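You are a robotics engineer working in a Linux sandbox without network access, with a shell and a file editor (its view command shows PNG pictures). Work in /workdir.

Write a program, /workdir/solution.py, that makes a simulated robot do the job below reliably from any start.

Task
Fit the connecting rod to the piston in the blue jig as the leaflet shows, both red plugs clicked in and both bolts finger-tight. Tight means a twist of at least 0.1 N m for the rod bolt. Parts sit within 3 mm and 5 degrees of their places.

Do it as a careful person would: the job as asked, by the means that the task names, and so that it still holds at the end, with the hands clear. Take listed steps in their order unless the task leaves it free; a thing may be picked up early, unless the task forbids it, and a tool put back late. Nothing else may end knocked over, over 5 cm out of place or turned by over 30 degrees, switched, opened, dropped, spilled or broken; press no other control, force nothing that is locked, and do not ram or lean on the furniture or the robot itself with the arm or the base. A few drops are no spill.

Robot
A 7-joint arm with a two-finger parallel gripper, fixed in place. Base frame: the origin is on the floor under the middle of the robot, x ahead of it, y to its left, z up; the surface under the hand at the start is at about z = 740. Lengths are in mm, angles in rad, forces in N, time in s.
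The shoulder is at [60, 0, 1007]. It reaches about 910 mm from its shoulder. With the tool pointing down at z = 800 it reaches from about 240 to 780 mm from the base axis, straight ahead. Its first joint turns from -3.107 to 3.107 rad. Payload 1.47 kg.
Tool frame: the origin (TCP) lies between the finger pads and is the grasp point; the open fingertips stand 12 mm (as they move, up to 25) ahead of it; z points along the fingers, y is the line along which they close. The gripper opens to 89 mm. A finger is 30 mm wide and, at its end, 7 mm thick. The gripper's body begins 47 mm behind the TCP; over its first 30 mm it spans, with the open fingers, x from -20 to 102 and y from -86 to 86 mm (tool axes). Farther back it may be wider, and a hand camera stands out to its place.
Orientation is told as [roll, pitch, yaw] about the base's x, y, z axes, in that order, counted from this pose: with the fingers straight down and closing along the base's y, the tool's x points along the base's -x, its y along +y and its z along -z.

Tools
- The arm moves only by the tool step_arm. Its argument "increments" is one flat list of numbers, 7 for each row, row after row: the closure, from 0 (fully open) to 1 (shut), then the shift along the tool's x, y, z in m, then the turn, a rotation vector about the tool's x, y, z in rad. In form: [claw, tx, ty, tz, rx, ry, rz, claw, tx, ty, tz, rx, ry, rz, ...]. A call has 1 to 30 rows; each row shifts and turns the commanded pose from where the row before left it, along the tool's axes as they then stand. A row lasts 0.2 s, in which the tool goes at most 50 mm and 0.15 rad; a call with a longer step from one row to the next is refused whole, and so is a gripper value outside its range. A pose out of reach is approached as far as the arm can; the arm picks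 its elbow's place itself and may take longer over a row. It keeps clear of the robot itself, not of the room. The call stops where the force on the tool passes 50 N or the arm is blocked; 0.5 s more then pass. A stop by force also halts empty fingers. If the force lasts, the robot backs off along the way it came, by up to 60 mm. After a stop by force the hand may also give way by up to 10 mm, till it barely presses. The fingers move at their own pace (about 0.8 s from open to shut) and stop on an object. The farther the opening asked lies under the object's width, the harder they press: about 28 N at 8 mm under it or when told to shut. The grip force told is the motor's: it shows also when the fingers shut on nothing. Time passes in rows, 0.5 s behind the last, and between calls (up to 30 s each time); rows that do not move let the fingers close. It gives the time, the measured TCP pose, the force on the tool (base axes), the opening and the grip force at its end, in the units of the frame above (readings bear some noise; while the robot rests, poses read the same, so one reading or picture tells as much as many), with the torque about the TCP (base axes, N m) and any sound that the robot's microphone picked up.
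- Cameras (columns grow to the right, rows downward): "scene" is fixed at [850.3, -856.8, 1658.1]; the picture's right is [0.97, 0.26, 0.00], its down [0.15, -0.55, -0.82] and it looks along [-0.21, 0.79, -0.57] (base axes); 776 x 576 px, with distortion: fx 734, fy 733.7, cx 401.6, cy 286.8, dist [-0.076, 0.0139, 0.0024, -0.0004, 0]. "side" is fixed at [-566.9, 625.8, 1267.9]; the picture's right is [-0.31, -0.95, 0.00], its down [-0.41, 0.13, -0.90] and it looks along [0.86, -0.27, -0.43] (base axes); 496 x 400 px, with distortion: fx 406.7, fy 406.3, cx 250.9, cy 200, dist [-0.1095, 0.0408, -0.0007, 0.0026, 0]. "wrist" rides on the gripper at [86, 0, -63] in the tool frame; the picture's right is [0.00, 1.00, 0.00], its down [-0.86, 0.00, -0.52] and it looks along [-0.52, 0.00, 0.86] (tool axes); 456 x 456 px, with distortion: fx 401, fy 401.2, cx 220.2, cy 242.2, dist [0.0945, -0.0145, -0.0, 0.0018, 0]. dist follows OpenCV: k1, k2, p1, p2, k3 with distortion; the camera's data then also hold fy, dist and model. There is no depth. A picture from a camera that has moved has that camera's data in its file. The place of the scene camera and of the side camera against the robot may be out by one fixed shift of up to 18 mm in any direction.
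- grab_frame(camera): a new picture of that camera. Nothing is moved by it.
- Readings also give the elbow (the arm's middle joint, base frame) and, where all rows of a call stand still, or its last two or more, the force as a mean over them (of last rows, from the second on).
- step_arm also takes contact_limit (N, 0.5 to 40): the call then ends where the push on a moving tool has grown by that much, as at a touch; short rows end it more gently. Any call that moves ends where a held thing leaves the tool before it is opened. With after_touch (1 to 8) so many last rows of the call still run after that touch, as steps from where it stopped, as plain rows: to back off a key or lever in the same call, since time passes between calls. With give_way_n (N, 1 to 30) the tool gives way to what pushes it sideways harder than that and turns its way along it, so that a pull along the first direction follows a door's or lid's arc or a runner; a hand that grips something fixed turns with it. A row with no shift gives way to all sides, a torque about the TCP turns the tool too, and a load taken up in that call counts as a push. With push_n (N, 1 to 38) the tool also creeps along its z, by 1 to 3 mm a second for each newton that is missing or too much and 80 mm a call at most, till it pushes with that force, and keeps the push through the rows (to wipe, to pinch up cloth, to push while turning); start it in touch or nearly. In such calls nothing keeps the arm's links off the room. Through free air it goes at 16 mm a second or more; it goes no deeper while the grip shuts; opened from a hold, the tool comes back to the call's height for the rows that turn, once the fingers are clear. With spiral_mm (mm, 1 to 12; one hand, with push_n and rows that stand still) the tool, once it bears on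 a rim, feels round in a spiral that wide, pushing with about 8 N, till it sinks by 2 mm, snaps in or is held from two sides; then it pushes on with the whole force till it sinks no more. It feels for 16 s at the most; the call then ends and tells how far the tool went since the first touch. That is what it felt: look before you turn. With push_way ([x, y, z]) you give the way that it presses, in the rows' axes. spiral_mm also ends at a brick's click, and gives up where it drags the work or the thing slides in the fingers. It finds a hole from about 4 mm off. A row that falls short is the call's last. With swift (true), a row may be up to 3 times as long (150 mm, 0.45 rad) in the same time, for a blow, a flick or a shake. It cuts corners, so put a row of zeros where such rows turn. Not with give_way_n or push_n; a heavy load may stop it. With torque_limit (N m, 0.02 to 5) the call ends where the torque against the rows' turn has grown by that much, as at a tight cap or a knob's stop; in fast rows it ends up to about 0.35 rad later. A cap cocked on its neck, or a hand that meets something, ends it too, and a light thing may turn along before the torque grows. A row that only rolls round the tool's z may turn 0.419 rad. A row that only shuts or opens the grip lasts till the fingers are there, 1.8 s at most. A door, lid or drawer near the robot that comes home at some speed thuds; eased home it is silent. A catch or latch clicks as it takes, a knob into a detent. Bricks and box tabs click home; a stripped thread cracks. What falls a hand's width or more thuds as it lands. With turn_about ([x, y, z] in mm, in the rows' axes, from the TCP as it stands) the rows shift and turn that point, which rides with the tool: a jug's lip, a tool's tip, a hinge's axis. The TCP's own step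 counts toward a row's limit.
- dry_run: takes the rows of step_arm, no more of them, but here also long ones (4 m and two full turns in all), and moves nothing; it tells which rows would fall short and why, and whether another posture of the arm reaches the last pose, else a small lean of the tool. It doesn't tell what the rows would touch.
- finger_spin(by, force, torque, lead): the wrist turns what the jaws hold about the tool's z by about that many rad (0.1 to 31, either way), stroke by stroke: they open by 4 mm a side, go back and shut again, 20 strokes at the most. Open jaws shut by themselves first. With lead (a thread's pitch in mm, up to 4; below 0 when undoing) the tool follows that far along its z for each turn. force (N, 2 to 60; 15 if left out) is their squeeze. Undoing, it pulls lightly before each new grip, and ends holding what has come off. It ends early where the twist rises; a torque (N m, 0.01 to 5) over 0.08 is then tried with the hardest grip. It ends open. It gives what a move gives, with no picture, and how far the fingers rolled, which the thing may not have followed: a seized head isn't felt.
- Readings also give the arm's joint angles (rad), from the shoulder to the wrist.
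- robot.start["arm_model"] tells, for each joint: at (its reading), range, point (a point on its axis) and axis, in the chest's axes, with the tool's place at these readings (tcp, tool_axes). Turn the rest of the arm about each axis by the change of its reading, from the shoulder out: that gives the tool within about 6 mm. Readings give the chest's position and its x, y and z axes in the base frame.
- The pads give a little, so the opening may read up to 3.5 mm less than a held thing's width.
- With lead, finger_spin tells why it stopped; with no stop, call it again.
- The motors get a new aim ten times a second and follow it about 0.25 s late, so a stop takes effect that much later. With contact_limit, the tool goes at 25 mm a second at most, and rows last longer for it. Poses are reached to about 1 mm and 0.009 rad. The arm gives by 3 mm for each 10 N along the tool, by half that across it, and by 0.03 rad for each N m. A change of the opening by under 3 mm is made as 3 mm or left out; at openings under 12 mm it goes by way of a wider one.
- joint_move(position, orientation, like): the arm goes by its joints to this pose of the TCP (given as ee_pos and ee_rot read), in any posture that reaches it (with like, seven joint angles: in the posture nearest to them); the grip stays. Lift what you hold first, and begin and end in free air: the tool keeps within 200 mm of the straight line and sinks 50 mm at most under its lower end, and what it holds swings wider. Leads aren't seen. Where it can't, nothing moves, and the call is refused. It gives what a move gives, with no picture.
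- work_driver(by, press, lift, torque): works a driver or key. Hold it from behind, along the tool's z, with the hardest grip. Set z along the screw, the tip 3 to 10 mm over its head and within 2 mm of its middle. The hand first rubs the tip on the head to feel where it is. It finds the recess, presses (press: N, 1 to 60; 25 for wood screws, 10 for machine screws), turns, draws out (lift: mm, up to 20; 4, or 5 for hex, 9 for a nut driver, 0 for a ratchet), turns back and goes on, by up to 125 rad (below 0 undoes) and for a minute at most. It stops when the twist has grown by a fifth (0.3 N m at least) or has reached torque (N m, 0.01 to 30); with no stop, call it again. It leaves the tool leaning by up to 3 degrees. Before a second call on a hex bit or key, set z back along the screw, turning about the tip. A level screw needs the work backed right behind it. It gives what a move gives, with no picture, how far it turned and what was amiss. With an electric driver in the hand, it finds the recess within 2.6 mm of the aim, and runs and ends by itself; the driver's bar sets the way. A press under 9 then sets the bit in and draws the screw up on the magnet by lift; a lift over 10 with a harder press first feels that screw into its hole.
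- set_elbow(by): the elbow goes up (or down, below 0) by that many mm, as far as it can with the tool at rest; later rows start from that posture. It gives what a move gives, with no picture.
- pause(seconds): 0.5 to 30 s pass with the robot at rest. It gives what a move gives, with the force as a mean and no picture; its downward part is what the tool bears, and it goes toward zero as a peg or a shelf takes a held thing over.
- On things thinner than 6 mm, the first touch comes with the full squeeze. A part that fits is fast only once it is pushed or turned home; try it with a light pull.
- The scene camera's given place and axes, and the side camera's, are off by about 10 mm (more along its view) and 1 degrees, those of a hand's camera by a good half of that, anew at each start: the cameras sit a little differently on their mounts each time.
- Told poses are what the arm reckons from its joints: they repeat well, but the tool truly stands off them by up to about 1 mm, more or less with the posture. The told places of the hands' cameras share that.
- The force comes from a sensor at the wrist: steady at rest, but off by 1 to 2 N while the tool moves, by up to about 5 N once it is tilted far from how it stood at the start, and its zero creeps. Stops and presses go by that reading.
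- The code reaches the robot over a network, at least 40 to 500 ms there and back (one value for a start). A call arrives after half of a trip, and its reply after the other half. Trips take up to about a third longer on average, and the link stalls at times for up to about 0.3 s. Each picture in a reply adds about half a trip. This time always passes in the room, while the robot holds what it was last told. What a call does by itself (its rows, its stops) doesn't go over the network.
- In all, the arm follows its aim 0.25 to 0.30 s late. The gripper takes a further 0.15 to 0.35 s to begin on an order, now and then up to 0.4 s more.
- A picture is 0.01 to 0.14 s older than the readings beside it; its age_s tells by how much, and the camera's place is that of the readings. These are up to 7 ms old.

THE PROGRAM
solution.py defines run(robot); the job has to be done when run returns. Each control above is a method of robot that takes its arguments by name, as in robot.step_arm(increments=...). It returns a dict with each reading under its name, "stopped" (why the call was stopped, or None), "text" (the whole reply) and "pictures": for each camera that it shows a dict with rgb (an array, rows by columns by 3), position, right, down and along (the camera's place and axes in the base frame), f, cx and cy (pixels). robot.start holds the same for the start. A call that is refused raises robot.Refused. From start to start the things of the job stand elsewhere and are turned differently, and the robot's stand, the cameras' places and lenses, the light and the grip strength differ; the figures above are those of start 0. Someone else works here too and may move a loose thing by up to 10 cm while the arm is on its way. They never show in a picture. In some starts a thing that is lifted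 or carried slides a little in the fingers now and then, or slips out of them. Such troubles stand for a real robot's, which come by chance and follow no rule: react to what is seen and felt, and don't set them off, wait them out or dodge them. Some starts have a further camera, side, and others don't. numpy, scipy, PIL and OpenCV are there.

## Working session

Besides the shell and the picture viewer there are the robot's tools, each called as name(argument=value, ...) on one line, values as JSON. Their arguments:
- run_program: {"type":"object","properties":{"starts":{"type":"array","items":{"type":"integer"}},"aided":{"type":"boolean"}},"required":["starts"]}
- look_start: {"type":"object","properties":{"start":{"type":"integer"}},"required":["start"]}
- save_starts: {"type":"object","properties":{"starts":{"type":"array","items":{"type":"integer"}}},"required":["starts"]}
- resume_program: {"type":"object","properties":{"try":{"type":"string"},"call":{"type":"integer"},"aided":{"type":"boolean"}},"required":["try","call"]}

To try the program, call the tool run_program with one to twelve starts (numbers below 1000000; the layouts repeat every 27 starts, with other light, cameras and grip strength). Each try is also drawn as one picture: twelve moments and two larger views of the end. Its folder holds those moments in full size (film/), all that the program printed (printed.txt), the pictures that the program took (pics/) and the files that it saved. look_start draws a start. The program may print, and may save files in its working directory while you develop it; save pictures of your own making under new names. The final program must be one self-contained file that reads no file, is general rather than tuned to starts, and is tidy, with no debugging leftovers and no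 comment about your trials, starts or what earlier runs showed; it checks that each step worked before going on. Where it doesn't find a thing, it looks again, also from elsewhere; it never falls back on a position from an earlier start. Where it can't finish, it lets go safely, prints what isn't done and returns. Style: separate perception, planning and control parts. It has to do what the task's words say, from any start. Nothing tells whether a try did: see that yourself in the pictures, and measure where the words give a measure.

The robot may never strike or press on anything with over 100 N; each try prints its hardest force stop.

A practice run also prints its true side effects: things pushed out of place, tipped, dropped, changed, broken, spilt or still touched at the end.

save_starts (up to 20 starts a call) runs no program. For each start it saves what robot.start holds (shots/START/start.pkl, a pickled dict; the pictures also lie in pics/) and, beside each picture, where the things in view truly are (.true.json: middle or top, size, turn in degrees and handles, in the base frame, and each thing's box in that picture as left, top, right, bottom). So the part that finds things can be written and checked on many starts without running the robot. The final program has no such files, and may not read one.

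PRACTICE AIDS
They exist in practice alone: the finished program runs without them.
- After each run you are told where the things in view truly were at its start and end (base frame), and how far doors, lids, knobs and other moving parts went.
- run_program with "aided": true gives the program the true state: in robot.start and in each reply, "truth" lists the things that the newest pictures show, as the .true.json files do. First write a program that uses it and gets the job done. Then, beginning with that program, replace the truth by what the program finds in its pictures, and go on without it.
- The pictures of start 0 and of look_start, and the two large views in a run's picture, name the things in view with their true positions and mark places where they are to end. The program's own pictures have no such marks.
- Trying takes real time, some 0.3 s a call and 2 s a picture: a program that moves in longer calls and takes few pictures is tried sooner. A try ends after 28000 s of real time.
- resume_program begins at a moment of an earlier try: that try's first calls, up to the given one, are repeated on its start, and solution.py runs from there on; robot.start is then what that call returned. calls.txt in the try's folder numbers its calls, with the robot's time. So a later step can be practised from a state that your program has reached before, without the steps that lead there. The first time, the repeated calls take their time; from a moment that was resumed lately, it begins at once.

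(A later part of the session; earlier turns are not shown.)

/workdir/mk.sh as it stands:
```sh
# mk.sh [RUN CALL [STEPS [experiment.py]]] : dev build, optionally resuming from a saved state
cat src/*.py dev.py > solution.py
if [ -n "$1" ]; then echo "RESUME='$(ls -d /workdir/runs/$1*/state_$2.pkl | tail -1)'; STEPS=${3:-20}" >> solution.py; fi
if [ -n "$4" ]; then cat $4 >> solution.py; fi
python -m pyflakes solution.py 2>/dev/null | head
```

```bash
cd /workdir && cat src/q3_handler.py dev.py
```

```text
class Load:
    """A part in the hand: `hold` is the tool's pose in the part's frame, `origin` the visit that picked it up."""

    def __init__(self, kind, hold, opening, origin):
        self.kind, self.hold, self.opening, self.origin = kind, hold, opening, origin

    @property
    def balls(self):
        return load_of(self.kind, self.hold)

    def part_at(self, tool):
        return Part(self.kind, tool @ inv(self.hold))


class Handler:
    """Picks parts up, carries them and sets them down. `unsure` are places where things may not lie as charted."""

    def __init__(self, arm, lookout):
        self.arm, self.lookout, self.scene, self.load, self.unsure = arm, lookout, lookout.scene, None, []

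    def space(self, *without):
        return Space(self.arm.kinematics, self.scene.obstacles(*without))

    def go_aloft(self):
        """Draws the arm back, high over the bench."""
        q = np.array([heading(self.scene.jig[:3, 3]), -0.3, 0, 1.9, 0, np.pi - 1.6, 0])
        self.arm.travel(self.scene.obstacles(), self.arm.kinematics.forward(q)[0][0], q)

    def approach(self, goal, posture, opening):
        """Brings the empty hand to the goal, with the jaws at the opening."""
        arm = self.arm
        if abs(opening - arm.opening) > 1:
            if min(self.space().margins(arm.q[None], round(jaws, 0))[0]
                   for jaws in np.linspace(arm.opening, opening, 5)[1:]) < 3:
                self.go_aloft()
            arm.set_jaws(opening)
        arm.travel(self.scene.obstacles(), goal, posture)

    def pick(self, part, views, visit):
        arm, scene, kind, others = self.arm, self.scene, part.kind, self.scene.bodies(part)
        self.approach(visit.empty, visit.empty_q, visit.opening)
        views = [*views, self.lookout.picture()]
        seen = best_fit(kind, [part.T], views[-1:], others, spread([1, 1, 1, 0.02, 0.02, 0.02]), (4, 2))
        if seen.share < 0.2 and seen.length > 15:
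            raise Setback(f"the {kind.name} is no longer there")
        arm.true_up()
        if not arm.slide(visit.tool, 3, 5) and gap(arm.T, visit.tool)[0] > 2.5:
            arm.slide(visit.empty, 4, 12)
            self.unsure.append(part.middle)
            raise Setback(f"the hand met something on its way to the {kind.name}")
        views += [self.lookout.picture()] * 2
        freedom = spread([1, 1, 0.2, 3e-4, 3e-4, 0.03] if part.lying else [1, 1, 1, 0.01, 0.01, 0.01])
        seen = best_fit(kind, [part.T], views, others, freedom, (4, 2))
        hold = clamped(kind, inv(arm.T) @ seen.T @ inv(part.T) @ visit.tool @ inv(visit.hold), visit.hold)
        arm.set_jaws(0)
        if not min(visit.width - 5, 3) < arm.opening < visit.width + 2.2:
            self.leave(visit)
            raise Setback(f"the jaws did not close on the {kind.name} as they should")
        scene.loose.remove(part)
        self.load = Load(kind, hold, arm.opening, visit)
        if not arm.shift(visit.loaded[:3, 3] - visit.tool[:3, 3], 4, 14) or not self.holds_load():
            raise Setback(f"the {kind.name} did not come up")

    def holds_load(self):
        return self.load is not None and self.arm.opening > 0.5 * self.load.opening

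    def visit_with_load(self, seat, alike=None):
        seat = copy.copy(seat)
        seat.steepest += rad(8)
        return visit_with(self.space(), seat, Holds(self.load.hold, self.load.origin.width), alike)

    def carry(self, visit):
        """Brings the load to where it goes in at the visit."""
        load = self.load
        if visit is None:
            raise Setback(f"the {load.kind.name} cannot be brought to its place as it is held")
        load.hold = visit.hold
        if np.all(np.less(gap(self.arm.aim, visit.loaded), (8, 0.12))):
            self.arm.slide(visit.loaded, 3, 12)
        else:
            self.arm.travel(self.scene.obstacles(), visit.loaded, visit.loaded_q, load.balls)
        if not self.holds_load():
            raise Setback(f"the {load.kind.name} slipped out")
        return visit

    def sight_load(self, view):
        """Corrects the hold by what the view shows of the load; tells whether it had slid markedly."""
        expected = self.load.part_at(view.tool)
        seen = in_hand(expected, view, self.scene.bodies())
        self.load.hold = inv(seen.T) @ view.tool
        distance, angle = seen.kind.misfit(seen.T, expected.T)
        return distance > 1.2 or angle > rad(2.5)

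    def aim_by_sight(self, visit, view):
        """Moves the visit by as much as the view shows the jig to be off, and trues the hand up for it."""
        scene = self.scene
        marks = [scene.jig_body, scene.piston, *(part for part in scene.fitted.values() if part.kind in (ROD, CAP))]
        visit.shift(common_shift(marks, view, scene.bodies() + ([self.load.part_at(view.tool)] if self.load else [])))
        self.arm.true_up()

    def line_up(self, seat):
        """Carries the load to its seat, and gives the visit as corrected by sight."""
        if not self.holds_load():
            raise Setback(f"the {seat.kind.name} slipped out")
        visit = self.carry(self.visit_with_load(seat))
        view = self.lookout.picture()
        if self.sight_load(view):
            anew = self.visit_with_load(seat, AS_IT_IS) or self.visit_with_load(seat)
            if anew or gap(self.load.hold, visit.hold)[1] > rad(5):
                visit, view = self.carry(anew), self.lookout.picture()
        visit.shift(apply(visit.tool @ inv(visit.hold), seat.kind.mesh.middle) - self.load.part_at(visit.tool).middle)
        self.aim_by_sight(visit, view)
        return visit

    def advance(self, visit, way, beyond, touch):
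        """Goes in at the visit till a touch, at most so far beyond it; tells how far short of it the tool stays."""
        if self.short_of(visit, way) < 16 or self.arm.slide(shifted(visit.tool, -way * 14), 2.5, touch):
            self.arm.slide(shifted(visit.tool, way * beyond), 1.2, touch)
        return self.short_of(visit, way)

    def short_of(self, visit, way):
        return (visit.tool[:3, 3] - self.arm.T[:3, 3]) @ way

    def leave(self, visit):
        self.load = None
        self.arm.set_jaws(visit.opening)
        self.arm.shift(visit.empty[:3, 3] - visit.tool[:3, 3], 4, 10)

    def set_down(self, visit):
        """Lowers the load onto what is under it and lets it go, as a loose part."""
        if self.advance(visit, -Z, 0 if visit.gap else 5, 4) > 13:
            self.arm.slide(visit.loaded, 4, 12)
            raise Setback(f"something is in the way of the {self.load.kind.name}")
        part = self.load.part_at(shifted(self.arm.T, -Z * visit.gap))
        part.share = 1.0
        self.scene.loose.append(part)
        self.leave(visit)

    def shove(self, part, wanted=None):
        """Pushes a part out of a tight place, by a shift that is wanted; tells whether there was a way to."""
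        arm, load, space = self.arm, self.load, self.space(part)
        pushers = [Rake(load.kind, load.hold, load.origin.width)] if load else [Fingertips(0.0), Fingertips(88.0)]
        plan = plan_shove(space, part, filter(wanted or np.any, roomier_shifts(space, part)), pushers)
        if plan is None:
            return False
        pusher, start, posture, by = plan
        if load:
            arm.travel(self.scene.obstacles(), start, posture, load.balls)
            self.unsure.append(part.middle + by)
            self.rake(by)
        else:
            self.approach(start, posture, pusher.opening)
            arm.true_up()
            arm.shift(by, 2, 8)
        went = (arm.T[:3, 3] - start[:3, 3]) @ unit(by)
        part.T = shifted(part.T, unit(by) * max(went - pusher.sway, 0))
        arm.shift(-unit(by) * np.clip(went, 0, 8), 2, 15)
        return True

    def holds_firmly(self):
        """Whether the load, by the look of it, still sits in the jaws as it was taken."""
        if not self.holds_load():
            return False
        self.sight_load(self.lookout.picture())
        distance, angle = gap(self.load.hold, self.load.origin.hold)
        return distance < 3 and angle < rad(3)

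    def rake(self, by):
        """Pushes with the load, a short way at a time, as long as it stays firm in the jaws."""
        legs = math.ceil(np.linalg.norm(by) / 15)
        for leg in range(legs):
            if not self.holds_firmly():
                return
            if not leg:
                self.arm.true_up()
            if not self.arm.shift(by / legs, 2, 4.5):
                return

    def fetch(self, seat, boldness):
        """Takes a part in such a way that it can go to the seat, by way of the bench if need be."""
        onward = 0 * Z
        for _ in range(6):
            part, views = self.lookout.locate(seat)
            transfer = Transfer(self.space(part), self.scene.jig, part, seat, boldness)
            if not transfer.has_way_in:
                raise Setback("the hand cannot get at its place")
            plan = transfer.by_grips()
            if plan is None:
                plan = transfer.anyhow()
                doubtful, before = plan is None or boldness % 1 or aslant(plan[0].tool), part.middle
                if doubtful and self.shove(part, lambda by: by @ onward >= 0):
                    onward = part.middle - before
                    continue
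            if plan is None:
                raise Setback(f"there is no way to take the {part.kind.name}")
            visit, goal = plan
            self.pick(part, views, visit)
            if goal is seat:
                return
            self.set_down(self.carry(self.visit_with_load(goal)))
        raise Setback(f"no good hold on the {seat.kind.name} was found")

    def recover(self):
        """Ends with an empty hand and a true chart: puts a load back, or looks for one that was lost."""
        arm, load = self.arm, self.load
        if load is not None:
            arm.rest(4)
            if self.holds_load():
                if gap(arm.aim, load.origin.tool)[0] > gap(load.origin.loaded, load.origin.tool)[0] + 3:
                    arm.travel(self.scene.obstacles(), load.origin.loaded, load.origin.loaded_q, load.balls)
                self.set_down(load.origin)
            elif load.kind is ROD:
                self.load, self.scene.rod_fell, arm.bumped = None, True, True
            else:
                self.load = None
                self.lookout.search(load.kind, load.part_at(arm.T).middle)
        if arm.bumped:
            arm.bumped, self.unsure = False, [None]
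        while self.unsure:
            self.lookout.search(None, self.unsure.pop())




# ---- development only ----
import pickle,json,time,traceback,sys
LOG=open('log.txt','w'); SHOTS=[]; G={'J':np.eye(4),'calls':0,'clock':0,'depth':0}; START={}; T00=time.time()
np.set_printoptions(precision=2,suppress=True,linewidth=170)
def L(*a): LOG.write('  '*G['depth']+' '.join(map(str,a))+'\n'); LOG.flush()
def rel(J,T):
    D=inv(J)@T; return '%s r%s'%(D[:3,3].round(1),np.degrees(rotvec(D[:3,:3])).round(1))
def at(p): return apply(inv(G['J']),p).round(1)
def desc(T):
    D=inv(G['J'])@T; return '%s tilt %.0f lean %.0f cam %.0f'%(D[:3,3].round(1),np.degrees(np.arccos(np.clip(-D[2,2],-1,1))),np.degrees(np.arcsin(D[2,1])),np.degrees(heading(D[:3,0])))
def pdesc(p): return '%s %s %s %.2f'%(p.kind.name,at(p.T[:3,3]),'lying' if p.lying else 'z%s'%(G['J'][:3,:3].T@p.T[:3,2]).round(2),p.share)
def wrap(owner,name,after=None,before=None,nest=False):
    f=getattr(owner,name) if owner else globals()[name]
    def g(*a,**k):
        pre=before(*a,**k) if before else None
        G['depth']+=nest; t=time.process_time()
        try: r=f(*a,**k)
        finally: G['depth']-=nest
        G['dt']=time.process_time()-t
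        try: after and after(r,pre,*a,**k)
        except SystemError: raise
        except Exception as e: L('log error',name,repr(e))
        return r
    setattr(owner,name,g) if owner else globals().__setitem__(name,g)
def shot(v,_,arm,mount):
    f=sys._getframe(2); tag=[]
    while f and len(tag)<2:
        if f.f_code.co_name not in('picture','<listcomp>','g','tour','close_look'): tag.append(f.f_code.co_name)
        f=f.f_back
    v.tag='%d %s'%(len(SHOTS),' '.join(tag)); v.n=len(SHOTS)
    SHOTS.append(dict(jpg=cv2.imencode('.png',v.rgb)[1],lens=dict(f=v.focal[0],fy=v.focal[1],cx=v.centre[0],cy=v.centre[1],dist=v.dist,position=v.told[:3,3],right=v.told[:3,0],down=v.told[:3,1],along=v.told[:3,2]),tag=v.tag,tool=v.tool,opening=v.opening,mount=mount,truth=G.get('truth'),call=G['calls'],
        bodies=[(next(k for k,m in MESHES.items() if m is b.mesh),b.T) for b in G['lookout'].scene.bodies()] if G.get('lookout') and G['lookout'].scene else [], load=G.get('handler') and G['handler'].load and (G['handler'].load.kind.name,G['handler'].load.hold)))
MESHES={'jig':JIG,'piston':PISTON,'stand':STAND,'wide':WIDE_BOARD,'narrow':NARROW_BOARD,'leaflet':LEAFLET,**{k.name:k.mesh for k in STOCK}}
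def N(): return '[c%d p%d]'%(G['calls'],len(SHOTS)-1)
def st(a): return '%s F%s op %.1f %s'%(at(a.T[:3,3]),(a.force@G['J'][:3,:3]).round(1),a.opening,(a.stopped or '').split(': ')[-1][:45])
wrap(Arm,'picture',shot)
def noted(r,_,a,reply):
    G['clock']=reply.get('clock',0); G['moment']=reply.get('moment')
    for l in reply.get('text','').split('\n'):
        if l.startswith('heard'): L('***',l,N())
wrap(Arm,'_note',noted)
wrap(Arm,'slide',lambda r,_,a,goal,step,touch: r or L('touch',touch,st(a),'to go %.1f'%gap(a.T,goal)[0],N()))
wrap(Arm,'feel_in',lambda r,p,a,way,f,s: L('spiral',f,s,'moved',((a.T[:3,3]-p)@G['J'][:3,:3]).round(1),st(a),N()),lambda a,*k:a.T[:3,3])
wrap(Arm,'screw',lambda r,_,a,*k: L('screw',r,G.get('rolled'),st(a),N()))
wrap(Arm,'stroke',lambda r,p,a,*k: L('stroke',r,'q7 %.2f'%a.q[6],st(a),'%.1f s real %.0f'%(G['clock']-p[0],time.time()-p[1])),lambda *a:(G['clock'],time.time()))
wrap(Arm,'true_up',lambda r,p,a: (p[0]>.8 or p[1]>.012) and L('true_up %.1f %.3f -> %.1f %.3f'%(*p,*gap(a.T,a.aim))),lambda a:gap(a.T,a.aim))
wrap(Router,'route',lambda r,_,*a: (r is None or G['dt']>1.5) and L('route',''.join('L' if l[2] else 'J' for l in r) if r else None,'%.0fs'%G['dt']))
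wrap(Lookout,'__init__',lambda r,_,s,a: G.update(lookout=s)); wrap(Handler,'__init__',lambda r,_,s,*a: G.update(handler=s))
wrap(Scene,'__init__',lambda r,_,s,jig: G.update(J=jig))
wrap(None,'calibrated',lambda r,_,m,j,V,*a: len(V)>4 and L('cal',rel(j,r[1]),'mount',rel(np.eye(4),r[0]),len(V)))
wrap(Scene,'chart_fixtures',lambda r,_,s,V: L('fixtures',*['%s %s'%(k,at(b.T[:3,3]).round()[:2]) for k,b in s.fixtures.items()],'%.0fs'%G['dt']))
wrap(Scene,'review',lambda r,p,s,V: L('review',len(V),'new:','; '.join(pdesc(x) for x in s.loose if x not in p),'doubts',[at(x).round()[:2].tolist() for x in r],'lacking',[k.name for k in s.lacking()],'%.0fs'%G['dt'],N()),lambda s,V:list(s.loose),True)
wrap(Scene,'confirm',lambda r,p,s,part,V: L('confirm',r,pdesc(part),'by %.1f mm %.1f deg'%tuple(np.array(part.kind.misfit(p,part.T))*[1,57.3]),N()),lambda s,part,V:part.T)
wrap(Lookout,'search',None,lambda s,k,around=None: L('search',k and k.name,None if around is None else at(around)),True)
for n_ in('by_grips','anyhow'): wrap(Transfer,n_,lambda r,_,t,n_=n_: L('plan' if n_=='by_grips' else 'ROUGH',r and (desc(r[0].tool),'w %.1f op %.0f'%(r[0].width,r[0].opening),'' if r[1] is t.place.seat else 'STAGE %s'%at(r[1].T[:3,3])),'%.0fs'%G['dt']))
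wrap(None,'plan_shove',lambda r,*a: L('SHOVE',pdesc(a[2]),r and (desc(r[1]),r[0].opening,(r[3]@G['J'][:3,:2]).round()),'%.0fs'%G['dt']))
wrap(Handler,'pick',lambda r,p,h,part,V,v: L('picked op %.1f refit %.1f mm %.1f deg'%(h.arm.opening,*np.array(part.kind.misfit(inv(v.hold),inv(h.load.hold)))*[1,57.3]),N()),lambda h,part,*a:part.T)
wrap(Handler,'carry',lambda v,_,h,seat: L('carried',desc(v.tool),'gap',v.gap,'op',v.opening,N()))
wrap(None,'shell_roll',lambda r,_,seat,*a: L('ROLL %.1f'%math.degrees(r),TR(SHELL,apply(seat.T,SHELL.mesh.middle)),'%.0fs'%G['dt'],N()))
wrap(None,'in_hand',lambda r,_,part,view,*a: L('pads %.2f'%r.share,(drift(inv(view.tool)@r.T,inv(view.tool)@part.T,part.mesh.middle)*[1,1,1,57.3,57.3,57.3]).round(1)[::2][:2],'%.1f deg'%(57.3*drift(inv(view.tool)@r.T,inv(view.tool)@part.T,part.mesh.middle)[4]),TR(part.kind,r.middle),'p%d'%view.n))
wrap(None,'common_shift',lambda r,*a: L('jig seen',(r@G['J'][:3,:3]).round(1)))
wrap(Handler,'advance',lambda r,_,h,*a: L('advanced short %.1f'%r,st(h.arm),N()))
wrap(Handler,'leave',lambda r,_,h,*a: L('left',st(h.arm),N()))
wrap(Handler,'recover',None,lambda h: h.load and L('recover',st(h.arm),N()))
wrap(None,'seated',lambda r,_,seat,*a: L('check %.2f'%r.share,rel(pose(seat.T[:3,3],G['J'][:3,:3]),pose(r.T[:3,3],r.T[:3,:3]@seat.T[:3,:3].T@G['J'][:3,:3])),TR(seat.kind,r.middle),N()))
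NAMES={ROD:'connecting rod',CAP:'rod bearing cap',PIN:'gudgeon pin',SHELL:'bearing shell',CORE:'yellow transit core',SLEEVE:'dowel sleeve',PLUG:'red pin plug',BOLT:'rod bolt'}
def TR(kind,p):
    c=[t for t in G.get('truth') or [] if t['name']==NAMES[kind]]
    if not c: return ''
    t=min(c,key=lambda t:np.linalg.norm(t['centre']-p)); return 'true %s tilt %s'%(((t['centre']-p)@G['J'][:3,:3]).round(0),t.get('tilt'))
def FINAL():
    s=G['lookout'].scene
    if s and G.get('seen'): L('FINAL',*['%s %s/%s;'%(n,((t['centre']-p.middle)@G['J'][:3,:3]).round(0).astype(int),t.get('tilt')) for n,p in s.fitted.items() for t in sorted([t for t in G['seen'].get(NAMES[p.kind],[])],key=lambda t:np.linalg.norm(t['centre']-p.middle))[:1] if p.kind in(SHELL,CORE,PIN)])
def fitting(j,name,seat,b):
    G['depth']=0; L('==',name,b,N(),'clock %.0f real %.0f cpu %.0f'%(G['clock'],time.time()-T00,time.process_time()))
    pickle.dump(dict(state=snapshot(j)),open('state_%d.pkl'%G['calls'],'wb'))
def snapshot(j):
    s=j.scene; P=lambda p:(p.kind.name,p.T,p.share,p.lying)
    return dict(jig=s.jig,white=s.white,mount=j.lookout.mount,fixtures={k:b.T for k,b in s.fixtures.items()},loose=[P(p) for p in s.loose],fitted={k:P(p) for k,p in s.fitted.items()},to_do=list(j.to_do),aim=j.arm.aim,asked=j.arm.asked,start=START)
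wrap(Job,'fit',None,fitting,True)
def setback(r,_,s,*a):
    L('!!!',*a,N()); G['fails']=G.get('fails',0)+1
    if 'is to be seen' in a[0] or G['fails']>14: raise SystemError('dev stop')
wrap(Setback,'__init__',setback)
_run=run
def print(*a,**k):
    import builtins; builtins.print(*a,**k); e=sys.exc_info()[1]
    if e is not None and not isinstance(e,(Setback,SystemError)): L('CRASH',traceback.format_exc())
def run(robot):
    START.update({k:v for k,v in robot.start.items() if k!='pictures'}); G['truth']=robot.start.get('truth')
    def spy(f):
        def g(**k):
            G['calls']+=1; r=f(**k); G['truth']=r.get('truth',G['truth']); G['rolled']=r.get('fingers rolled')
            for t in r.get('truth') or []:
                if t['name']=='bearing shell' and np.linalg.norm(at(np.array(t['centre']))-[0,0,209])<6 and t['tilt']!=G.get('tilt'):
                    G['tilt']=t['tilt']; L('TILT',180-t['tilt'],sys._getframe(2).f_code.co_name,sys._getframe(3).f_code.co_name,N())
            for n in {t['name'] for t in r.get('truth') or []}: G.setdefault('seen',{})[n]=[t for t in r['truth'] if t['name']==n]
            return r
        return g
    for n in('step_arm','joint_move','grab_frame','finger_spin'): setattr(robot,n,spy(getattr(robot,n)))
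    try:
        if 'RESUME' not in globals(): _run(robot)
        else:
            S=pickle.load(open(RESUME,'rb'))['state']; START.update(S['start']); K={k.name:k for k in STOCK}; G['calls']=int(RESUME.split('_')[-1][:-4])
            r=robot.pause(seconds=.5); robot.start={**S['start'],**r,'pictures':robot.grab_frame(camera='wrist')['pictures']}
            def P(n,*a): return Part(K[n],*a)
            arm=Arm(robot); arm.aim,arm.asked=(S['aim'],S['asked']) if gap(arm.T,S['aim'])[0]<4 else (arm.T,arm.opening); lo=Lookout(arm); lo.mount=S['mount']; lo.camera.T=lo.camera.told@lo.mount; s=lo.scene=Scene(S['jig']); s.white=S['white']
            s.fixtures={k:Body(MESHES[k.split()[0]],T) for k,T in S['fixtures'].items()}; s.loose=[P(*p) for p in S['loose']]; s.fitted={k:P(*p) for k,p in S['fitted'].items()}
            job=Job(arm,lo); job.to_do={k:v for k,v in job.seats.items() if k in S['to_do'][:STEPS]}; globals().get('experiment',lambda j:0)(job); job.work(); job.withdraw(); print('left',list(job.to_do))
    except SystemError: print('dev stop')
    except Exception as e: L(traceback.format_exc()); print('CRASH',repr(e))
    finally:
        G['depth']=0; FINAL(); L('end',N(),'clock %.0f real %.0f cpu %.0f'%(G['clock'],time.time()-T00,time.process_time()))
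        pickle.dump(dict(shots=SHOTS,start=START,jig=G['J'],mount=G['lookout'].mount),open('shots.pkl','wb'))
wrap(None,'is_stuck',lambda r,_,s,p: G['dt']>6 and L('SHOVE? stuck',r,pdesc(p),'%.0fs'%G['dt']))
wrap(Handler,'holds_firmly',lambda r,_,h: r or L('!!! not firm',gap(h.load.hold,h.load.origin.hold),N()))
```

```bash
cd /workdir && cat src/q2_lookout.py src/d6_scene.py src/q1_arm.py
```

```text
class Lookout:
    """Takes the wrist camera to where it is needed, and keeps the scene up to date."""

    def __init__(self, arm):
        self.arm, self.mount, self.scene = arm, np.eye(4), None
        self.camera = View(arm.robot.start["pictures"]["wrist"], arm.T, arm.opening)

    def picture(self):
        self.camera = self.arm.picture(self.mount)
        return self.camera

    def tour(self, obstacles, points, screens, targets, distances, want, most, slants=(0, 20, 40)):
        """Pictures, aimed at the targets from the distances, that show each of the points from `want` sides."""
        space, camera, views = Space(self.arm.kinematics, obstacles), copy.copy(self.camera), []
        camera.opening = self.arm.opening
        options = viewpoints(space, camera, targets, distances, slants)
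        for T, q in plan_looks(space, camera, self.arm.q, options, points, screens, np.mean(distances[:2]), want, most):
            with contextlib.suppress(Setback):
                self.arm.travel(obstacles, T, q)
                views.append(self.picture())
        return views

    def close_look(self, body, count=2, slants=(20, 40)):
        scene = self.scene
        points = apply(body.T, thinned(body.mesh.points, body.mesh.radius))
        distances = np.array([170, 230, 310]) + max(body.mesh.radius - 35, 0)
        return self.tour(scene.obstacles(), points, scene.bodies(body), [body.middle], distances, count, count, slants)

    def _look_round_for_jig(self):
        kinematics = self.arm.kinematics
        for face in sorted(span(-1.5, 1.5, 0.5), key=lambda face: abs(face - self.arm.q[0])):
            q = np.array([face, -0.3, 0, 1.7, 0, np.pi - 1.4, 0])
            self.arm.travel([], kinematics.forward(q)[0][0], q)
            jig = rough_jig([self.picture()])
            if jig is not None:
                return jig
        raise Setback("the blue jig is nowhere to be seen")

    def _look_over_bench(self, jig, obstacles, screens):
        return self.tour(obstacles, apply(jig, grid(span(-460, 600, 40), span(-160, 140, 50), [10])), screens,
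                         apply(jig, grid(span(-400, 500, 100), (0, 70), [0])), (330, 400), 3.5, 16)

    def survey(self, use_fixed_cameras):
        """Finds the jig, the true place of the wrist camera, and all that stands on the bench."""
        pictures, self.mount = self.arm.robot.start["pictures"], np.eye(4)
        jig = rough_jig([View(picture) for picture in pictures.values()]) if use_fixed_cameras else None
        jig = self._look_round_for_jig() if jig is None else jig
        corners, middle = thinned(JIG.points, 50), np.array([0, 0, 70])
        views = self.tour([Body(UNSEEN, jig)], apply(jig, corners), [], [apply(jig, middle)], (300, 380), 4, 4)
        jig = rough_jig(views)
        if jig is None:
            raise Setback("the blue jig is not where it seemed to be")
        self.mount, jig = first_calibration(jig, views)
        views += self._look_over_bench(jig, [Body(UNSEEN, jig)], [Body(JIG, jig)])
        self.mount, jig = calibrated(self.mount, jig, views, (6, 4, 2, 2))
        scene = Scene(jig)
        scene.chart_fixtures(views)
        if jig_evidence(jig, views) < 0.28 or "stand" not in scene.fixtures:
            raise Setback("the pictures of the jig and the rod's stand do not agree")
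        close = self.tour([*scene.obstacles(), Body(LOW_THINGS, jig)], apply(jig, corners), scene.bodies(scene.jig_body),
                          apply(jig, grid([0], [0], (60, 165))), (150, 200), 4, 5, (20, 40, 60))
        self.mount, jig = calibrated(self.mount, jig, views + close, (4, 2, 2))
        self.scene = Scene(jig)
        self.scene.chart_fixtures(views + close)
        self._follow_up(self.scene.review(views + close))

    def _follow_up(self, doubts, kind=None):
        """Looks closely at unexplained spots, as long as parts (of the kind) are lacking."""
        for spot in doubts[:4]:
            if self.scene.lacking()[kind] if kind else self.scene.lacking():
                self.scene.review(self.close_look(Part(PIN, pose(spot + 12 * Z)), 3))

    def search(self, kind, around=None):
        """Looks for parts of a kind: near a place, or else all over the bench."""
        scene = self.scene
        obstacles = [*scene.obstacles(), Body(LOW_THINGS, scene.jig)]
        if around is None:
            views = self._look_over_bench(scene.jig, obstacles, scene.bodies())
            scene.chart_fixtures(views)
        else:
            middle = apply(inv(scene.jig), around) * [1, 1, 0] + 10 * Z
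            points = middle + grid(span(-120, 120, 30), span(-120, 120, 30), [0])
            points = points[in_box(points, [*BENCH[0], 0], [*BENCH[1], 20]) & (np.linalg.norm(points - middle, axis=1) < 125)]
            targets = apply(scene.jig, middle + grid((-50, 0, 50), (-50, 0, 50), [0]))
            views = self.tour(obstacles, apply(scene.jig, points), scene.bodies(), targets, (280, 350), 3.5, 6)
        self._follow_up(scene.review(views), kind)

    def locate(self, seat):
        """A loose part for the seat, freshly measured, and the views of it."""
        scene, searched = self.scene, False
        for _ in range(6):
            if scene.candidates(seat):
                part = scene.candidates(seat)[0]
                views = self.close_look(part)
                if not views or scene.confirm(part, views):
                    return part, views
                self.search(seat.kind, part.middle)
            elif not searched:
                self.search(seat.kind)
                searched = True
        raise Setback(f"no {seat.kind.name} is to be seen")


def clamped(kind, local, hold):
    """The hold once the jaws have shut on a part that stood at local: they centre it and leave it only its swivel."""
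    middle = apply(local, kind.mesh.middle) * [1, 0, 1]
    R = turn(Y * rotvec((local @ hold)[:3, :3])[1]) @ hold[:3, :3].T
    return inv(pose(middle - R @ kind.mesh.middle, R))


def between_pads(part, view, others, searching=False):
    """The part as the view shows it, if it can only have slid or swivelled between the pads."""
    axes, local = view.tool[:3, :3], apply(inv(view.tool) @ part.T, part.mesh.points)
    beyond = np.hypot(np.maximum(np.abs(local[:, 0]) - 14, 0), np.maximum(local[:, 2] - fingertip(view.opening) + 1, 0))
    pivot = np.average(part.mesh.points, axis=0, weights=np.exp(-beyond))
    moves = grid((-5, 0, 5), [0], span(-4, 11, 5), [0], span(-0.45, 0.45, 0.15), [0]) if searching else np.zeros((1, 6))
    starts = [stepped(part.T, np.kron(np.eye(2), axes) @ move, pivot) for move in moves]
    return best_fit(part.kind, starts, [view], others, spread([0.6, 0.3, 0.6, 0.004, 0.04, 0.004], axes), pivot=pivot)


def in_hand(part, view, others):
    """The held part as the view shows it: off its place only across the line of sight, unless it has clearly slid."""
    axes = frame_from(unit(part.middle - view.position), view.tool[:3, 1])
    plain = best_fit(part.kind, [part.T], [view], others, spread([2, 0.3, 0.05, 0.002, 0.002, 0.002], axes))
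    slid = between_pads(part, view, others)
    if slid.share < 0.3:
        wider = between_pads(part, view, others, True)
        slid = wider if wider.share > max(slid.share + 0.1, 0.38) else slid
    seen = slid if slid.share > 1.14 * plain.share else plain
    return seen if seen.share > 0.2 else part


def seated(seat, views, others, play=0.4):
    """The part in or over its seat as the views show it; in doubt, it is taken to be in."""
    within = best_fit(seat.kind, [seat.T], views, others, spread([play, play, 0.4, 0.01, 0.01, 0.01]), (4, 2, 2))
    anyhow = best_fit(seat.kind, [seat.short(rise) for rise in (0, 3, 6, 10)], views, others, spread([2, 2, 3, 0.1, 0.1, 0.1]))
    return within if within.share > 0.92 * anyhow.share else anyhow


def shell_roll(seat, views, others):
    """How far a shell stands turned about the bore's axis."""
    freedom = spread([1.5, 0.4, 0.4, 0.04, 0.004, 0.01], seat.T[:3, :3])
    starts = [Body(SHELL.mesh, seat.T @ spin(X, rad(roll))) for roll in span(-21, 21, 3)]
    fits = [Body(SHELL.mesh, fitted(start, views, others, freedom, (3, 2, 2), np.zeros(3))) for start in starts]
    best = max(fits, key=lambda fit: evidence(fit, views, others, 0.8)[0])
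    return rotvec((inv(seat.T) @ best.T)[:3, :3])[0]


def common_shift(bodies, view, others):
    """The small shift of all the bodies that lays their edges best on those of the view."""
    outlines = [Outline(view, body, [*(other for other in others if other is not body), *view.fingers])
                for body in bodies]
    rows = [(outline.pull, *outline.search(4), outline.weights) for outline in outlines]
    return settle(*map(np.concatenate, zip(*rows)), np.eye(3) / 0.5 ** 2, np.zeros(3), 4)[0]


class Scene:
    """What is known of the bench: the jig, the fixtures, the loose parts and, by their seats, the fitted ones."""

    def __init__(self, jig):
        self.jig, self.white = jig, np.zeros(2)
        self.jig_body, self.piston = Body(JIG, jig), Body(PISTON, jig)
        self.fixtures, self.loose, self.fitted, self.rod_fell = {}, [], {}, False

    def bodies(self, *without):
        known = [self.jig_body, self.piston, *self.fixtures.values(), *self.loose, *self.fitted.values()]
        return [body for body in known if body not in without]

    def obstacles(self, *without):
        unseen = [] if "leaflet" in self.fixtures else [Body(LEFT_END, self.jig)]
        return [*self.bodies(*without), *unseen, Body(ROOM, self.jig)]

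    def lacking(self):
        known = collections.Counter(part.kind for part in [*self.loose, *self.fitted.values()])
        return collections.Counter(STOCK) - known

    def chart_fixtures(self, views):
        self.white, found = find_fixtures(self.jig, views)
        self.fixtures.update(found)
        if "stand" in self.fixtures and self.lacking()[ROD]:
            self.loose.append(Part(ROD, self.fixtures["stand"].T @ pose((0, 0, STAND_HEIGHT))))

    def confirm(self, part, views):
        """Fits a loose part to the views, or forgets it if they don't show it; tells which."""
        found = measured(part, views, self.bodies(part), self.jig[2, 3])
        if found.share < convincing(part.kind):
            self.loose.remove(part)
            return False
        part.T, part.share, part.lying = found.T, found.share, found.lying
        return True

    def review(self, views):
        """Brings the loose parts up to date with the views; gives the spots that stay unexplained."""
        if len(views) < 2:
            return []
        for part in [part for part in self.loose if part.kind is not ROD or self.rod_fell]:
            near = nearest_views(views, part.middle, self.bodies(part), 5)
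            if len(near) > 1:
                self.confirm(part, near)
        flat = [self.jig_body, Body(BENCH_TOP, self.jig), *(b for b in self.fixtures.values() if b.mesh is not LEAFLET)]
        found, doubts = find_parts(Chart(self.jig), views, self.white, self.bodies(*flat), flat, self.lacking())
        self.loose += found
        return doubts

    def candidates(self, seat):
        """The loose parts that could fill the seat: the surest first, and of these the one that is turned most like it."""
        parts = sorted((part for part in self.loose if part.kind is seat.kind), key=lambda part: -part.share)
        wanted = STOCK[seat.kind] - sum(part.kind is seat.kind for part in self.fitted.values())
        return sorted(parts[:wanted], key=lambda part: seat.kind.misfit(part.T, seat.T)[1]) + parts[wanted:]


# ======================================================================================
# Control
# ======================================================================================

class Setback(Exception):
    """A step did not go as planned."""


TROUBLES = (Setback, ArithmeticError, LookupError, ValueError)


class Arm:
    """Moves the robot. `aim` is the pose that it was last told to take, `T` the one it measures."""

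    FULLY_OPEN, SWEEP, FASTEST_ROLL = 88.8, 2.085, 0.418

    def __init__(self, robot):
        self.robot, self.kinematics, self.clicks, self.bumped = robot, Kinematics(robot.start), 0, False
        self._note(robot.start)
        self.aim, self.asked = self.T, self.opening

    def _note(self, reply):
        self.T = pose(reply["ee_pos"], Rotation.from_euler("xyz", reply["ee_rot"]).as_matrix() @ TOOL_DOWN)
        self.q = np.array(reply["joint angles"])
        self.force = np.array(reply.get("mean force", reply["contact_force"]))
        self.opening, self.stopped = reply["opening"], reply.get("stopped")
        sounds = [line for line in reply.get("text", "").splitlines() if line.startswith("heard")]
        self.clicks += any("snap" in sound or "click" in sound for sound in sounds)

    def _step(self, rows, openings=None, **options):
        closures = np.clip(1 - np.array(openings or [self.asked] * len(rows)) / self.FULLY_OPEN, 0, 1)
        try:
            self._note(self.robot.step_arm(increments=np.column_stack([closures, rows]).ravel().tolist(), **options))
        except self.robot.Refused as refusal:
            raise Setback(f"a move was refused ({refusal})")

    @staticmethod
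    def _row(start, end):
        D = inv(start) @ end
        return np.concatenate([D[:3, 3] / 1000, rotvec(D[:3, :3])])

    def rest(self, rows=3):
        self._step([np.zeros(6)] * rows)

    def set_jaws(self, opening):
        self.asked = opening
        self.rest(1)

    def slide(self, goal, step, touch):
        """Goes straight to the goal, by step mm a row, or till the force has grown by touch; tells if it got there."""
        start = self.aim
        distance, angle = gap(start, goal)
        count = max(1, math.ceil(distance / step), math.ceil(angle / (0.008 * step)))
        path = [between(start, goal, i / count) for i in range(count + 1)]
        rows = [self._row(a, b) for a, b in zip(path, path[1:])]
        for first in range(0, count, 30):
            self._step(rows[first:first + 30], contact_limit=touch)
            if self.stopped:
                share = np.dot(self.T[:3, 3] - start[:3, 3], goal[:3, 3] - start[:3, 3]) / max(distance, 1e-6) ** 2
                on_line = "measured one" not in self.stopped and distance > 200 * angle
                self.aim = between(start, goal, share) if on_line else self.T
                return False
        self.aim = goal
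        return True

    def shift(self, by, step, touch):
        return self.slide(shifted(self.aim, by), step, touch)

    def true_up(self):
        """Takes out what the tool, at rest in free air, stands off its aim."""
        distance, angle = gap(self.T, self.aim)
        if (distance > 0.8 or angle > 0.012) and distance < 8 and angle < 0.1:
            self._step([self._row(self.T, self.aim), np.zeros(6), np.zeros(6)])

    def feel_in(self, way, force, spiral):
        """Presses along the way, and feels round in a spiral for the hole."""
        self._step([np.zeros(6)] * 5, push_n=force, spiral_mm=spiral, push_way=(way @ self.aim[:3, :3]).tolist())
        self.aim = self.T

    @staticmethod
    def _rolls(angle, step):
        count = max(1, math.ceil(abs(angle) / step))
        return [[0, 0, 0, 0, 0, angle / count]] * count

    def roll_to(self, reading):
        """Rolls the tool about its z till the last joint has that reading."""
        self._step(self._rolls(reading - self.q[6], self.FASTEST_ROLL))
        self.aim = self.T

    def stroke(self, grip, angle, step, torque):
        """Shuts the jaws to the grip, rolls by the angle and lets go; tells whether the twist rose to the torque."""
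        rows = [np.zeros(6), *self._rolls(angle, step), np.zeros(6)]
        self._step(rows, [grip] * (len(rows) - 1) + [self.asked], torque_limit=torque)
        self.aim, stopped = self.T, self.stopped
        if stopped:
            self.rest(1)
        return "torque" in (stopped or "")

    def _nip_up(self, width, torque):
        """Tries the full torque on a head that has begun to bear; tells whether it took it."""
        self.roll_to(min(self.q[6], 0))
        if self.stroke(width - 8, 1.5, 0.15, torque):
            return True
        self.roll_to(0)
        self._note(self.robot.finger_spin(by=2, force=15, lead=0.05, torque=torque))
        tight = "torque asked for" in (self.stopped or "")
        self.rest(1)
        return tight

    def screw(self, width, torque, strokes):
        """Runs a head of that width down by long, brisk rolls of the wrist; tells whether it took the torque."""
        reading, tight = self.q[6], False
        for _ in range(strokes):
            self.roll_to(-self.SWEEP)
            tight = self.stroke(width - 2, 2 * self.SWEEP, self.FASTEST_ROLL, 0.6 * torque) and self._nip_up(width, torque)
            if tight:
                break
        self.roll_to(reading)
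        return tight

    def swing(self, goal, posture, stride=1.0):
        """Goes by the joints to the posture, in legs short enough to keep to the checked way."""
        start = self.q
        count = max(1, math.ceil(np.max(np.abs(posture - start) * [1, 1, 1, 1, 1, 1, 0.6]) / stride))
        for i in range(1, count + 1):
            q = start + (posture - start) * i / count
            T = goal if i == count else self.kinematics.forward(q)[0][0]
            angles = Rotation.from_matrix(T[:3, :3] @ TOOL_DOWN).as_euler("xyz")
            try:
                self._note(self.robot.joint_move(position=T[:3, 3].tolist(), orientation=angles.tolist(),
                                                 like=q.tolist()))
            except self.robot.Refused as refusal:
                if stride < 0.3:
                    raise Setback(f"the arm found no way ({refusal})")
                return self.swing(goal, posture, stride / 2)
            self.aim = self.T if self.stopped else T
            if self.stopped:
                self._halt()

    def _halt(self):
        self.bumped = self.bumped or "force" in self.stopped
        raise Setback(f"the arm was stopped on its way ({self.stopped.split(';')[0]})")

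    def travel(self, bodies, goal, posture, load=None):
        """Goes to the goal by a way that keeps clear of the bodies."""
        router = Router(Space(self.kinematics, bodies), round(self.opening, 0), load)
        legs = router.route(self.q, self.aim, posture, goal)
        if legs is None:
            raise Setback("there is no free way for the arm")
        for T, q, straight in legs:
            if not straight:
                self.swing(T, q)
            elif not self.slide(T, 5.0, 12):
                self._halt()

    def picture(self, mount):
        self.rest(2)
        view = View(self.robot.grab_frame(camera="wrist")["pictures"]["wrist"], self.T, self.opening)
        view.T = view.told @ mount
        return view
```

```bash
cd /workdir && ls runs/061_start117 runs/058_start80 runs/057_start26 | head -70; tail -25 runs/061_start117/log.txt; sh mk.sh 061_start117 340 2 e_bold.py; tail -4 solution.py
```

```text
runs/057_start26:
calls.txt
film
film.png
log.txt
pics
printed.txt
shots.pkl
solution.py
state_1109.pkl
state_187.pkl
state_220.pkl
state_257.pkl
state_290.pkl
state_322.pkl
state_352.pkl
state_397.pkl
state_576.pkl
state_761.pkl
state_867.pkl
state_99.pkl
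state_991.pkl

runs/058_start80:
calls.txt
film
film.png
log.txt
pics
printed.txt
shots.pkl
solution.py
state_195.pkl
state_333.pkl
state_471.pkl
state_642.pkl
state_92.pkl

runs/061_start117:
calls.txt
film
film.png
log.txt
pics
printed.txt
shots.pkl
solution.py
state_177.pkl
state_340.pkl
state_99.pkl
      confirm True core [217.9   5.2  30.8] z[-0.93 -0.25 -0.27] 0.61 by 0.7 mm 0.2 deg [c395 p102]
      confirm True pin [-157.  -127.7   21.4] lying 0.50 by 0.3 mm 0.3 deg [c395 p102]
      confirm True sleeve [-95.  -26.3   7.9] lying 0.53 by 0.4 mm 0.0 deg [c395 p102]
      confirm True cap [427.  -48.1   0.3] lying 0.56 by 0.1 mm 0.0 deg [c395 p102]
      confirm True sleeve [ 115.6 -103.9    8. ] lying 0.53 by 0.2 mm 0.0 deg [c395 p102]
      confirm True shell [379.6  32.1   0.3] lying 0.59 by 0.3 mm 0.5 deg [c395 p102]
      confirm True shell [450.   71.   26.8] lying 0.55 by 0.2 mm 0.1 deg [c395 p102]
      confirm True bolt [-311.4   39.6    8. ] lying 0.45 by 0.0 mm 0.1 deg [c395 p102]
      confirm True bolt [209.7 155.6   8.6] lying 0.49 by 0.1 mm 0.1 deg [c395 p102]
      confirm True shell [450.1  71.   26.8] lying 0.56 by 0.5 mm 0.8 deg [c395 p102]
      confirm False rod [145.    1.2 168. ] z[-0. -0.  1.] 0.00 by 0.0 mm 0.0 deg [c395 p102]
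    review 16 new: shell [450.6  71.   26.8] lying 0.60; shell [379.5  32.3   0.3] lying 0.62 doubts [[-180.0, -28.0], [294.0, -112.0], [-117.0, -115.0], [-183.0, -7.0], [240.0, -13.0], [-36.0, 92.0], [-15.0, 89.0], [186.0, -55.0], [132.0, 83.0], [201.0, 56.0], [-129.0, -94.0], [-54.0, 80.0], [-57.0, -73.0], [285.0, -82.0]] lacking ['rod'] 186s [c395 p102]
      confirm True plug [-204.6  -29.7   26.9] z[ 1. -0.  0.] 0.53 by 0.3 mm 0.3 deg [c407 p105]
      confirm True sleeve [-94.6 -26.3   7.9] lying 0.50 by 0.4 mm 0.0 deg [c407 p105]
    review 3 new:  doubts [[-63.0, -73.0], [-75.0, 23.0], [-75.0, 41.0], [-72.0, 59.0], [-84.0, 8.0], [-69.0, -58.0], [-69.0, -25.0], [-66.0, 74.0], [-90.0, 29.0], [-69.0, -7.0], [-93.0, -10.0], [-54.0, 86.0], [-177.0, -34.0], [-129.0, 80.0]] lacking ['rod'] 51s [c407 p105]
      confirm True plug [ 282.9 -100.5   26.8] z[-1.  -0.1  0. ] 0.49 by 0.6 mm 0.4 deg [c422 p108]
    review 3 new:  doubts [[195.0, -76.0], [327.0, -70.0], [261.0, -139.0], [279.0, -139.0], [288.0, -112.0], [306.0, -136.0], [183.0, -64.0], [327.0, -40.0], [324.0, -133.0], [210.0, -82.0], [246.0, -1.0], [330.0, -94.0], [273.0, -121.0], [303.0, -118.0]] lacking ['rod'] 120s [c422 p108]
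      confirm True plug [-204.5  -29.9   27. ] z[ 1.  0. -0.] 0.54 by 0.2 mm 0.4 deg [c436 p111]
      confirm True pin [-156.7 -127.7   21.4] lying 0.59 by 0.2 mm 0.1 deg [c436 p111]
    review 3 new:  doubts [[-57.0, -73.0], [-117.0, -118.0], [-177.0, -31.0], [-132.0, -130.0], [-114.0, -88.0], [-114.0, -49.0], [-177.0, -13.0], [-45.0, -85.0], [-138.0, -145.0], [-168.0, -76.0], [-24.0, -85.0], [-114.0, -10.0], [-81.0, -28.0], [-114.0, -31.0]] lacking ['rod'] 106s [c436 p111]
      confirm True plug [-204.8  -29.7   27.1] z[ 1. -0.  0.] 0.54 by 0.4 mm 0.3 deg [c449 p114]
    review 3 new:  doubts [[-75.0, 56.0], [-120.0, -64.0], [-72.0, 74.0], [-117.0, -82.0], [-81.0, 41.0], [-117.0, -46.0], [-213.0, -73.0], [-144.0, -103.0], [-120.0, 56.0], [-120.0, 74.0], [-78.0, -73.0], [-120.0, 38.0], [-174.0, -19.0], [-189.0, -7.0]] lacking ['rod'] 71s [c449 p114]
  !!! no rod is to be seen [c449 p114]
FINAL
end [c449 p114] clock 1057 real 2098 cpu 1276
wrap(Handler,'holds_firmly',lambda r,_,h: r or L('!!! not firm',gap(h.load.hold,h.load.origin.hold),N()))
RESUME='/workdir/runs/061_start117/state_340.pkl'; STEPS=2
_fit=Job.fit
Job.fit=lambda j,n,s,b,first=[]: (first.append(n),_fit(j,n,s,b+.5*(n==first[0])))[1]
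```

```bash
cd /workdir && grep -n "==\|!!!\|search\|\*\*\*" runs/061_start117/log.txt | cut -c1-200; echo; grep -n "==\|!!!\|search\|\*\*\*" runs/058_start80/log.txt | cut -c1-200; echo;  grep -n "==\|!!!\|\*\*\*" runs/057_start26/log.txt | cut -c1-200
```

```text
6:== rod 0.0 [c99 p24] clock 157 real 227 cpu 78
10:  !!! the rod did not come up [c120 p28]
12:search None None
27:== rod 0.5 [c177 p44] clock 299 real 326 cpu 101
50:  !!! it slipped out [c236 p58]
52:search None None
77:== rod 1.0 [c340 p86] clock 751 real 1345 cpu 734
78:  search rod None
104:  !!! no rod is to be seen [c449 p114]

6:== rod 0.0 [c92 p24] clock 146 real 216 cpu 66
21:  !!! the arm was stopped on its way (the held thing left the tool) [c128 p32]
22:  !!! the rod slipped out [c128 p32]
24:search None None
41:== rod 0.5 [c195 p51] clock 469 real 823 cpu 350
53:  search rod [539.1 -71.6  40.8]
64:  !!! something is in the way of the rod [c267 p67]
68:!!! something is in the way of the rod [c271 p67]
72:!!! something is in the way of the rod [c274 p67]
74:search None None
88:== rod 2.0 [c333 p83] clock 773 real 1154 cpu 482
117:  !!! the arm was stopped on its way (the held thing left the tool) [c415 p99]
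119:search None None
133:== rod 2.5 [c471 p115] clock 1106 real 1467 cpu 607
148:  search rod [498.3  -0.1  31.8]
156:  search rod [494.3 -90.6  32.1]
186:  !!! no good hold on the rod was found [c642 p151]
187:== rod 3.0 [c642 p151] clock 1619 real 1983 cpu 834
236:  !!! no good hold on the rod was found [c784 p175]

7:== rod 0.0 [c99 p24] clock 158 real 282 cpu 78
35:== pin 0.0 [c187 p47] clock 440 real 1168 cpu 450
47:== right plug 0.0 [c220 p53] clock 526 real 1226 cpu 462
56:  *** heard: snap [c253 p58]
59:== left plug 0.0 [c257 p58] clock 598 real 1272 cpu 465
67:  *** heard: snap [c286 p63]
71:== rear sleeve 0.0 [c290 p63] clock 659 real 1309 cpu 467
82:== front sleeve 0.0 [c322 p70] clock 722 real 1357 cpu 478
93:== lower shell 0.0 [c352 p77] clock 776 real 1400 cpu 487
99:  !!! the hand met something on its way to the shell [c370 p80]
104:== lower shell 0.5 [c397 p86] clock 889 real 1513 cpu 531
140:  !!! no good hold on the shell was found [c576 p114]
141:== lower shell 1.0 [c576 p114] clock 1465 real 2334 cpu 1035
177:  !!! the jaws did not close on the shell as they should [c761 p144]
178:== lower shell 1.5 [c761 p144] clock 2025 real 3032 cpu 1441
185:  !!! the shell slipped out [c797 p148]
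188:  *** heard: thud [c807 p150]
189:  !!! the arm was stopped on its way (the held thing left the tool) [c807 p150]
190:  *** heard: thud [c808 p150]
198:== lower shell 2.0 [c867 p165] clock 2338 real 3529 cpu 1770
241:  !!! no good hold on the shell was found [c991 p189]
242:== lower shell 2.5 [c991 p189] clock 2737 real 3941 cpu 1954
285:  !!! no good hold on the shell was found [c1109 p213]
286:== lower shell 3.0 [c1109 p213] clock 3124 real 4362 cpu 2162
331:  !!! no good hold on the shell was found [c1231 p237]
```

resume_program(try="061_start117", call=340, aided=true)

```text
start 117: the program ran to its end; ended at 880 s after 64 calls; force stops 0; side effects: none; picture: runs/063_start117/film.png
truly, at the start (base frame, mm): connecting rod middle [440.0, 461.0, 831.0], turned -53.0 degrees; rod bearing cap middle [604.0, 227.0, 757.0], turned 35.0 degrees; bare piston middle [337.0, 563.0, 790.0], turned -45.0 degrees; gudgeon pin middle [135.0, 583.0, 761.0], turned -6.0 degrees; bearing shell middle [705.0, 295.0, 753.0], turned -107.0 degrees; bearing shell middle [628.0, 318.0, 753.0], turned -61.0 degrees; yellow transit core middle [493.0, 412.0, 771.0], turned 150.0 degrees; dowel sleeve middle [251.0, 612.0, 748.0], turned -52.0 degrees; dowel sleeve middle [345.0, 408.0, 748.0], turned 89.0 degrees; red pin plug middle [173.0, 684.0, 767.0], turned 128.0 degrees; red pin plug middle [463.0, 294.0, 767.0], turned 133.0 degrees; rod bolt middle [155.0, 816.0, 747.0], turned 118.0 degrees; rod bolt middle [534.0, 564.0, 746.0], turned 130.0 degrees; orange rod stand middle [448.0, 467.0, 816.0], turned -53.0 degrees; narrow parts board middle [523.0, 361.0, 753.0], turned -40.0 degrees
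truly, at the end (base frame, mm): connecting rod middle [337.0, 563.0, 859.0], turned -45.0 degrees; rod bearing cap middle [604.0, 227.0, 757.0], turned 35.0 degrees; bare piston middle [336.0, 563.0, 790.0], turned -46.0 degrees; gudgeon pin middle [338.0, 562.0, 801.0], turned 135.0 degrees; bearing shell middle [705.0, 295.0, 753.0], turned -107.0 degrees; bearing shell middle [628.0, 318.0, 753.0], turned -61.0 degrees; yellow transit core middle [493.0, 412.0, 771.0], turned 150.0 degrees; dowel sleeve middle [251.0, 612.0, 748.0], turned -52.0 degrees; dowel sleeve middle [345.0, 408.0, 748.0], turned 89.0 degrees; red pin plug middle [173.0, 684.0, 767.0], turned 128.0 degrees; red pin plug middle [463.0, 294.0, 767.0], turned 133.0 degrees; rod bolt middle [155.0, 816.0, 747.0], turned 118.0 degrees; rod bolt middle [585.0, 533.0, 747.0], turned -98.0 degrees; orange rod stand middle [448.0, 467.0, 816.0], turned -53.0 degrees
left []
```

```bash
cd /workdir && cut -c1-200 runs/063_start117/log.txt | head -40; sh mk.sh 058_start80 333 2 e_bold.py
```

```text
== rod 0.5 [c341 p-1] clock 752 real 419 cpu 1
  check 0.62 [-0.   0.1 -0.1] r[-0.  -0.2 -0.1] true [ 1.  0. -0.] tilt 0 [c353 p2]
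  check 0.15 [-0.   0.2 -3.1] r[ 0.2 -1.3 -1.1] true [ -1.  -0. -11.] tilt 0 [c353 p2]
  check 0.12 [ 0.2 -0.5 -1.9] r[ 1.3 -0.  -0.7] true [  1.  -1. -26.] tilt 0 [c353 p2]
  check 0.10 [-3.3  0.2  2.3] r[ 1.  -2.8 -0.5] true [  1.  -1. -45.] tilt 0 [c353 p2]
  check 0.64 [ 0.1  0.3 -0.3] r[-0.1 -0.3 -0.1] true [0. 0. 0.] tilt 0 [c363 p4]
== pin 0.0 [c363 p4] clock 788 real 442 cpu 3
  confirm True pin [-156.9 -127.8   21.5] lying 0.63 by 0.3 mm 0.2 deg [c371 p6]
  plan ('[-134.9 -110.2   37.7] tilt 10 lean -0 cam 39', 'w 27.4 op 40', '') 4s
  picked op 26.9 refit 0.4 mm 0.0 deg [c382 p8]
  carried [-65.6   0.   76.8] tilt 10 lean -0 cam 180 gap 37 op 35.4 [c386 p8]
  pads 0.64 [0.3 0.4] 0.3 deg true [-0. -0.  0.] tilt 0 p9
  jig seen [ 0.8  0.3 -0.9]
  advanced short 0.3 [-64.9   0.1  76.4] F[-0.6  0.1 -1.1] op 26.9  [c390 p9]
  left [-72.9   0.1 122.3] F[-0.3  0.3 -0.2] op 35.7  [c392 p9]
  jig seen [ 2.3  0.6 -0.2]
  advanced short -2.8 [-56.7  -1.7  68.9] F[-1.1  0.5 -0.2] op 6.6  [c399 p10]
FINAL pin [3 0 0]/0;
end [c403 p10] clock 880 real 519 cpu 18
```

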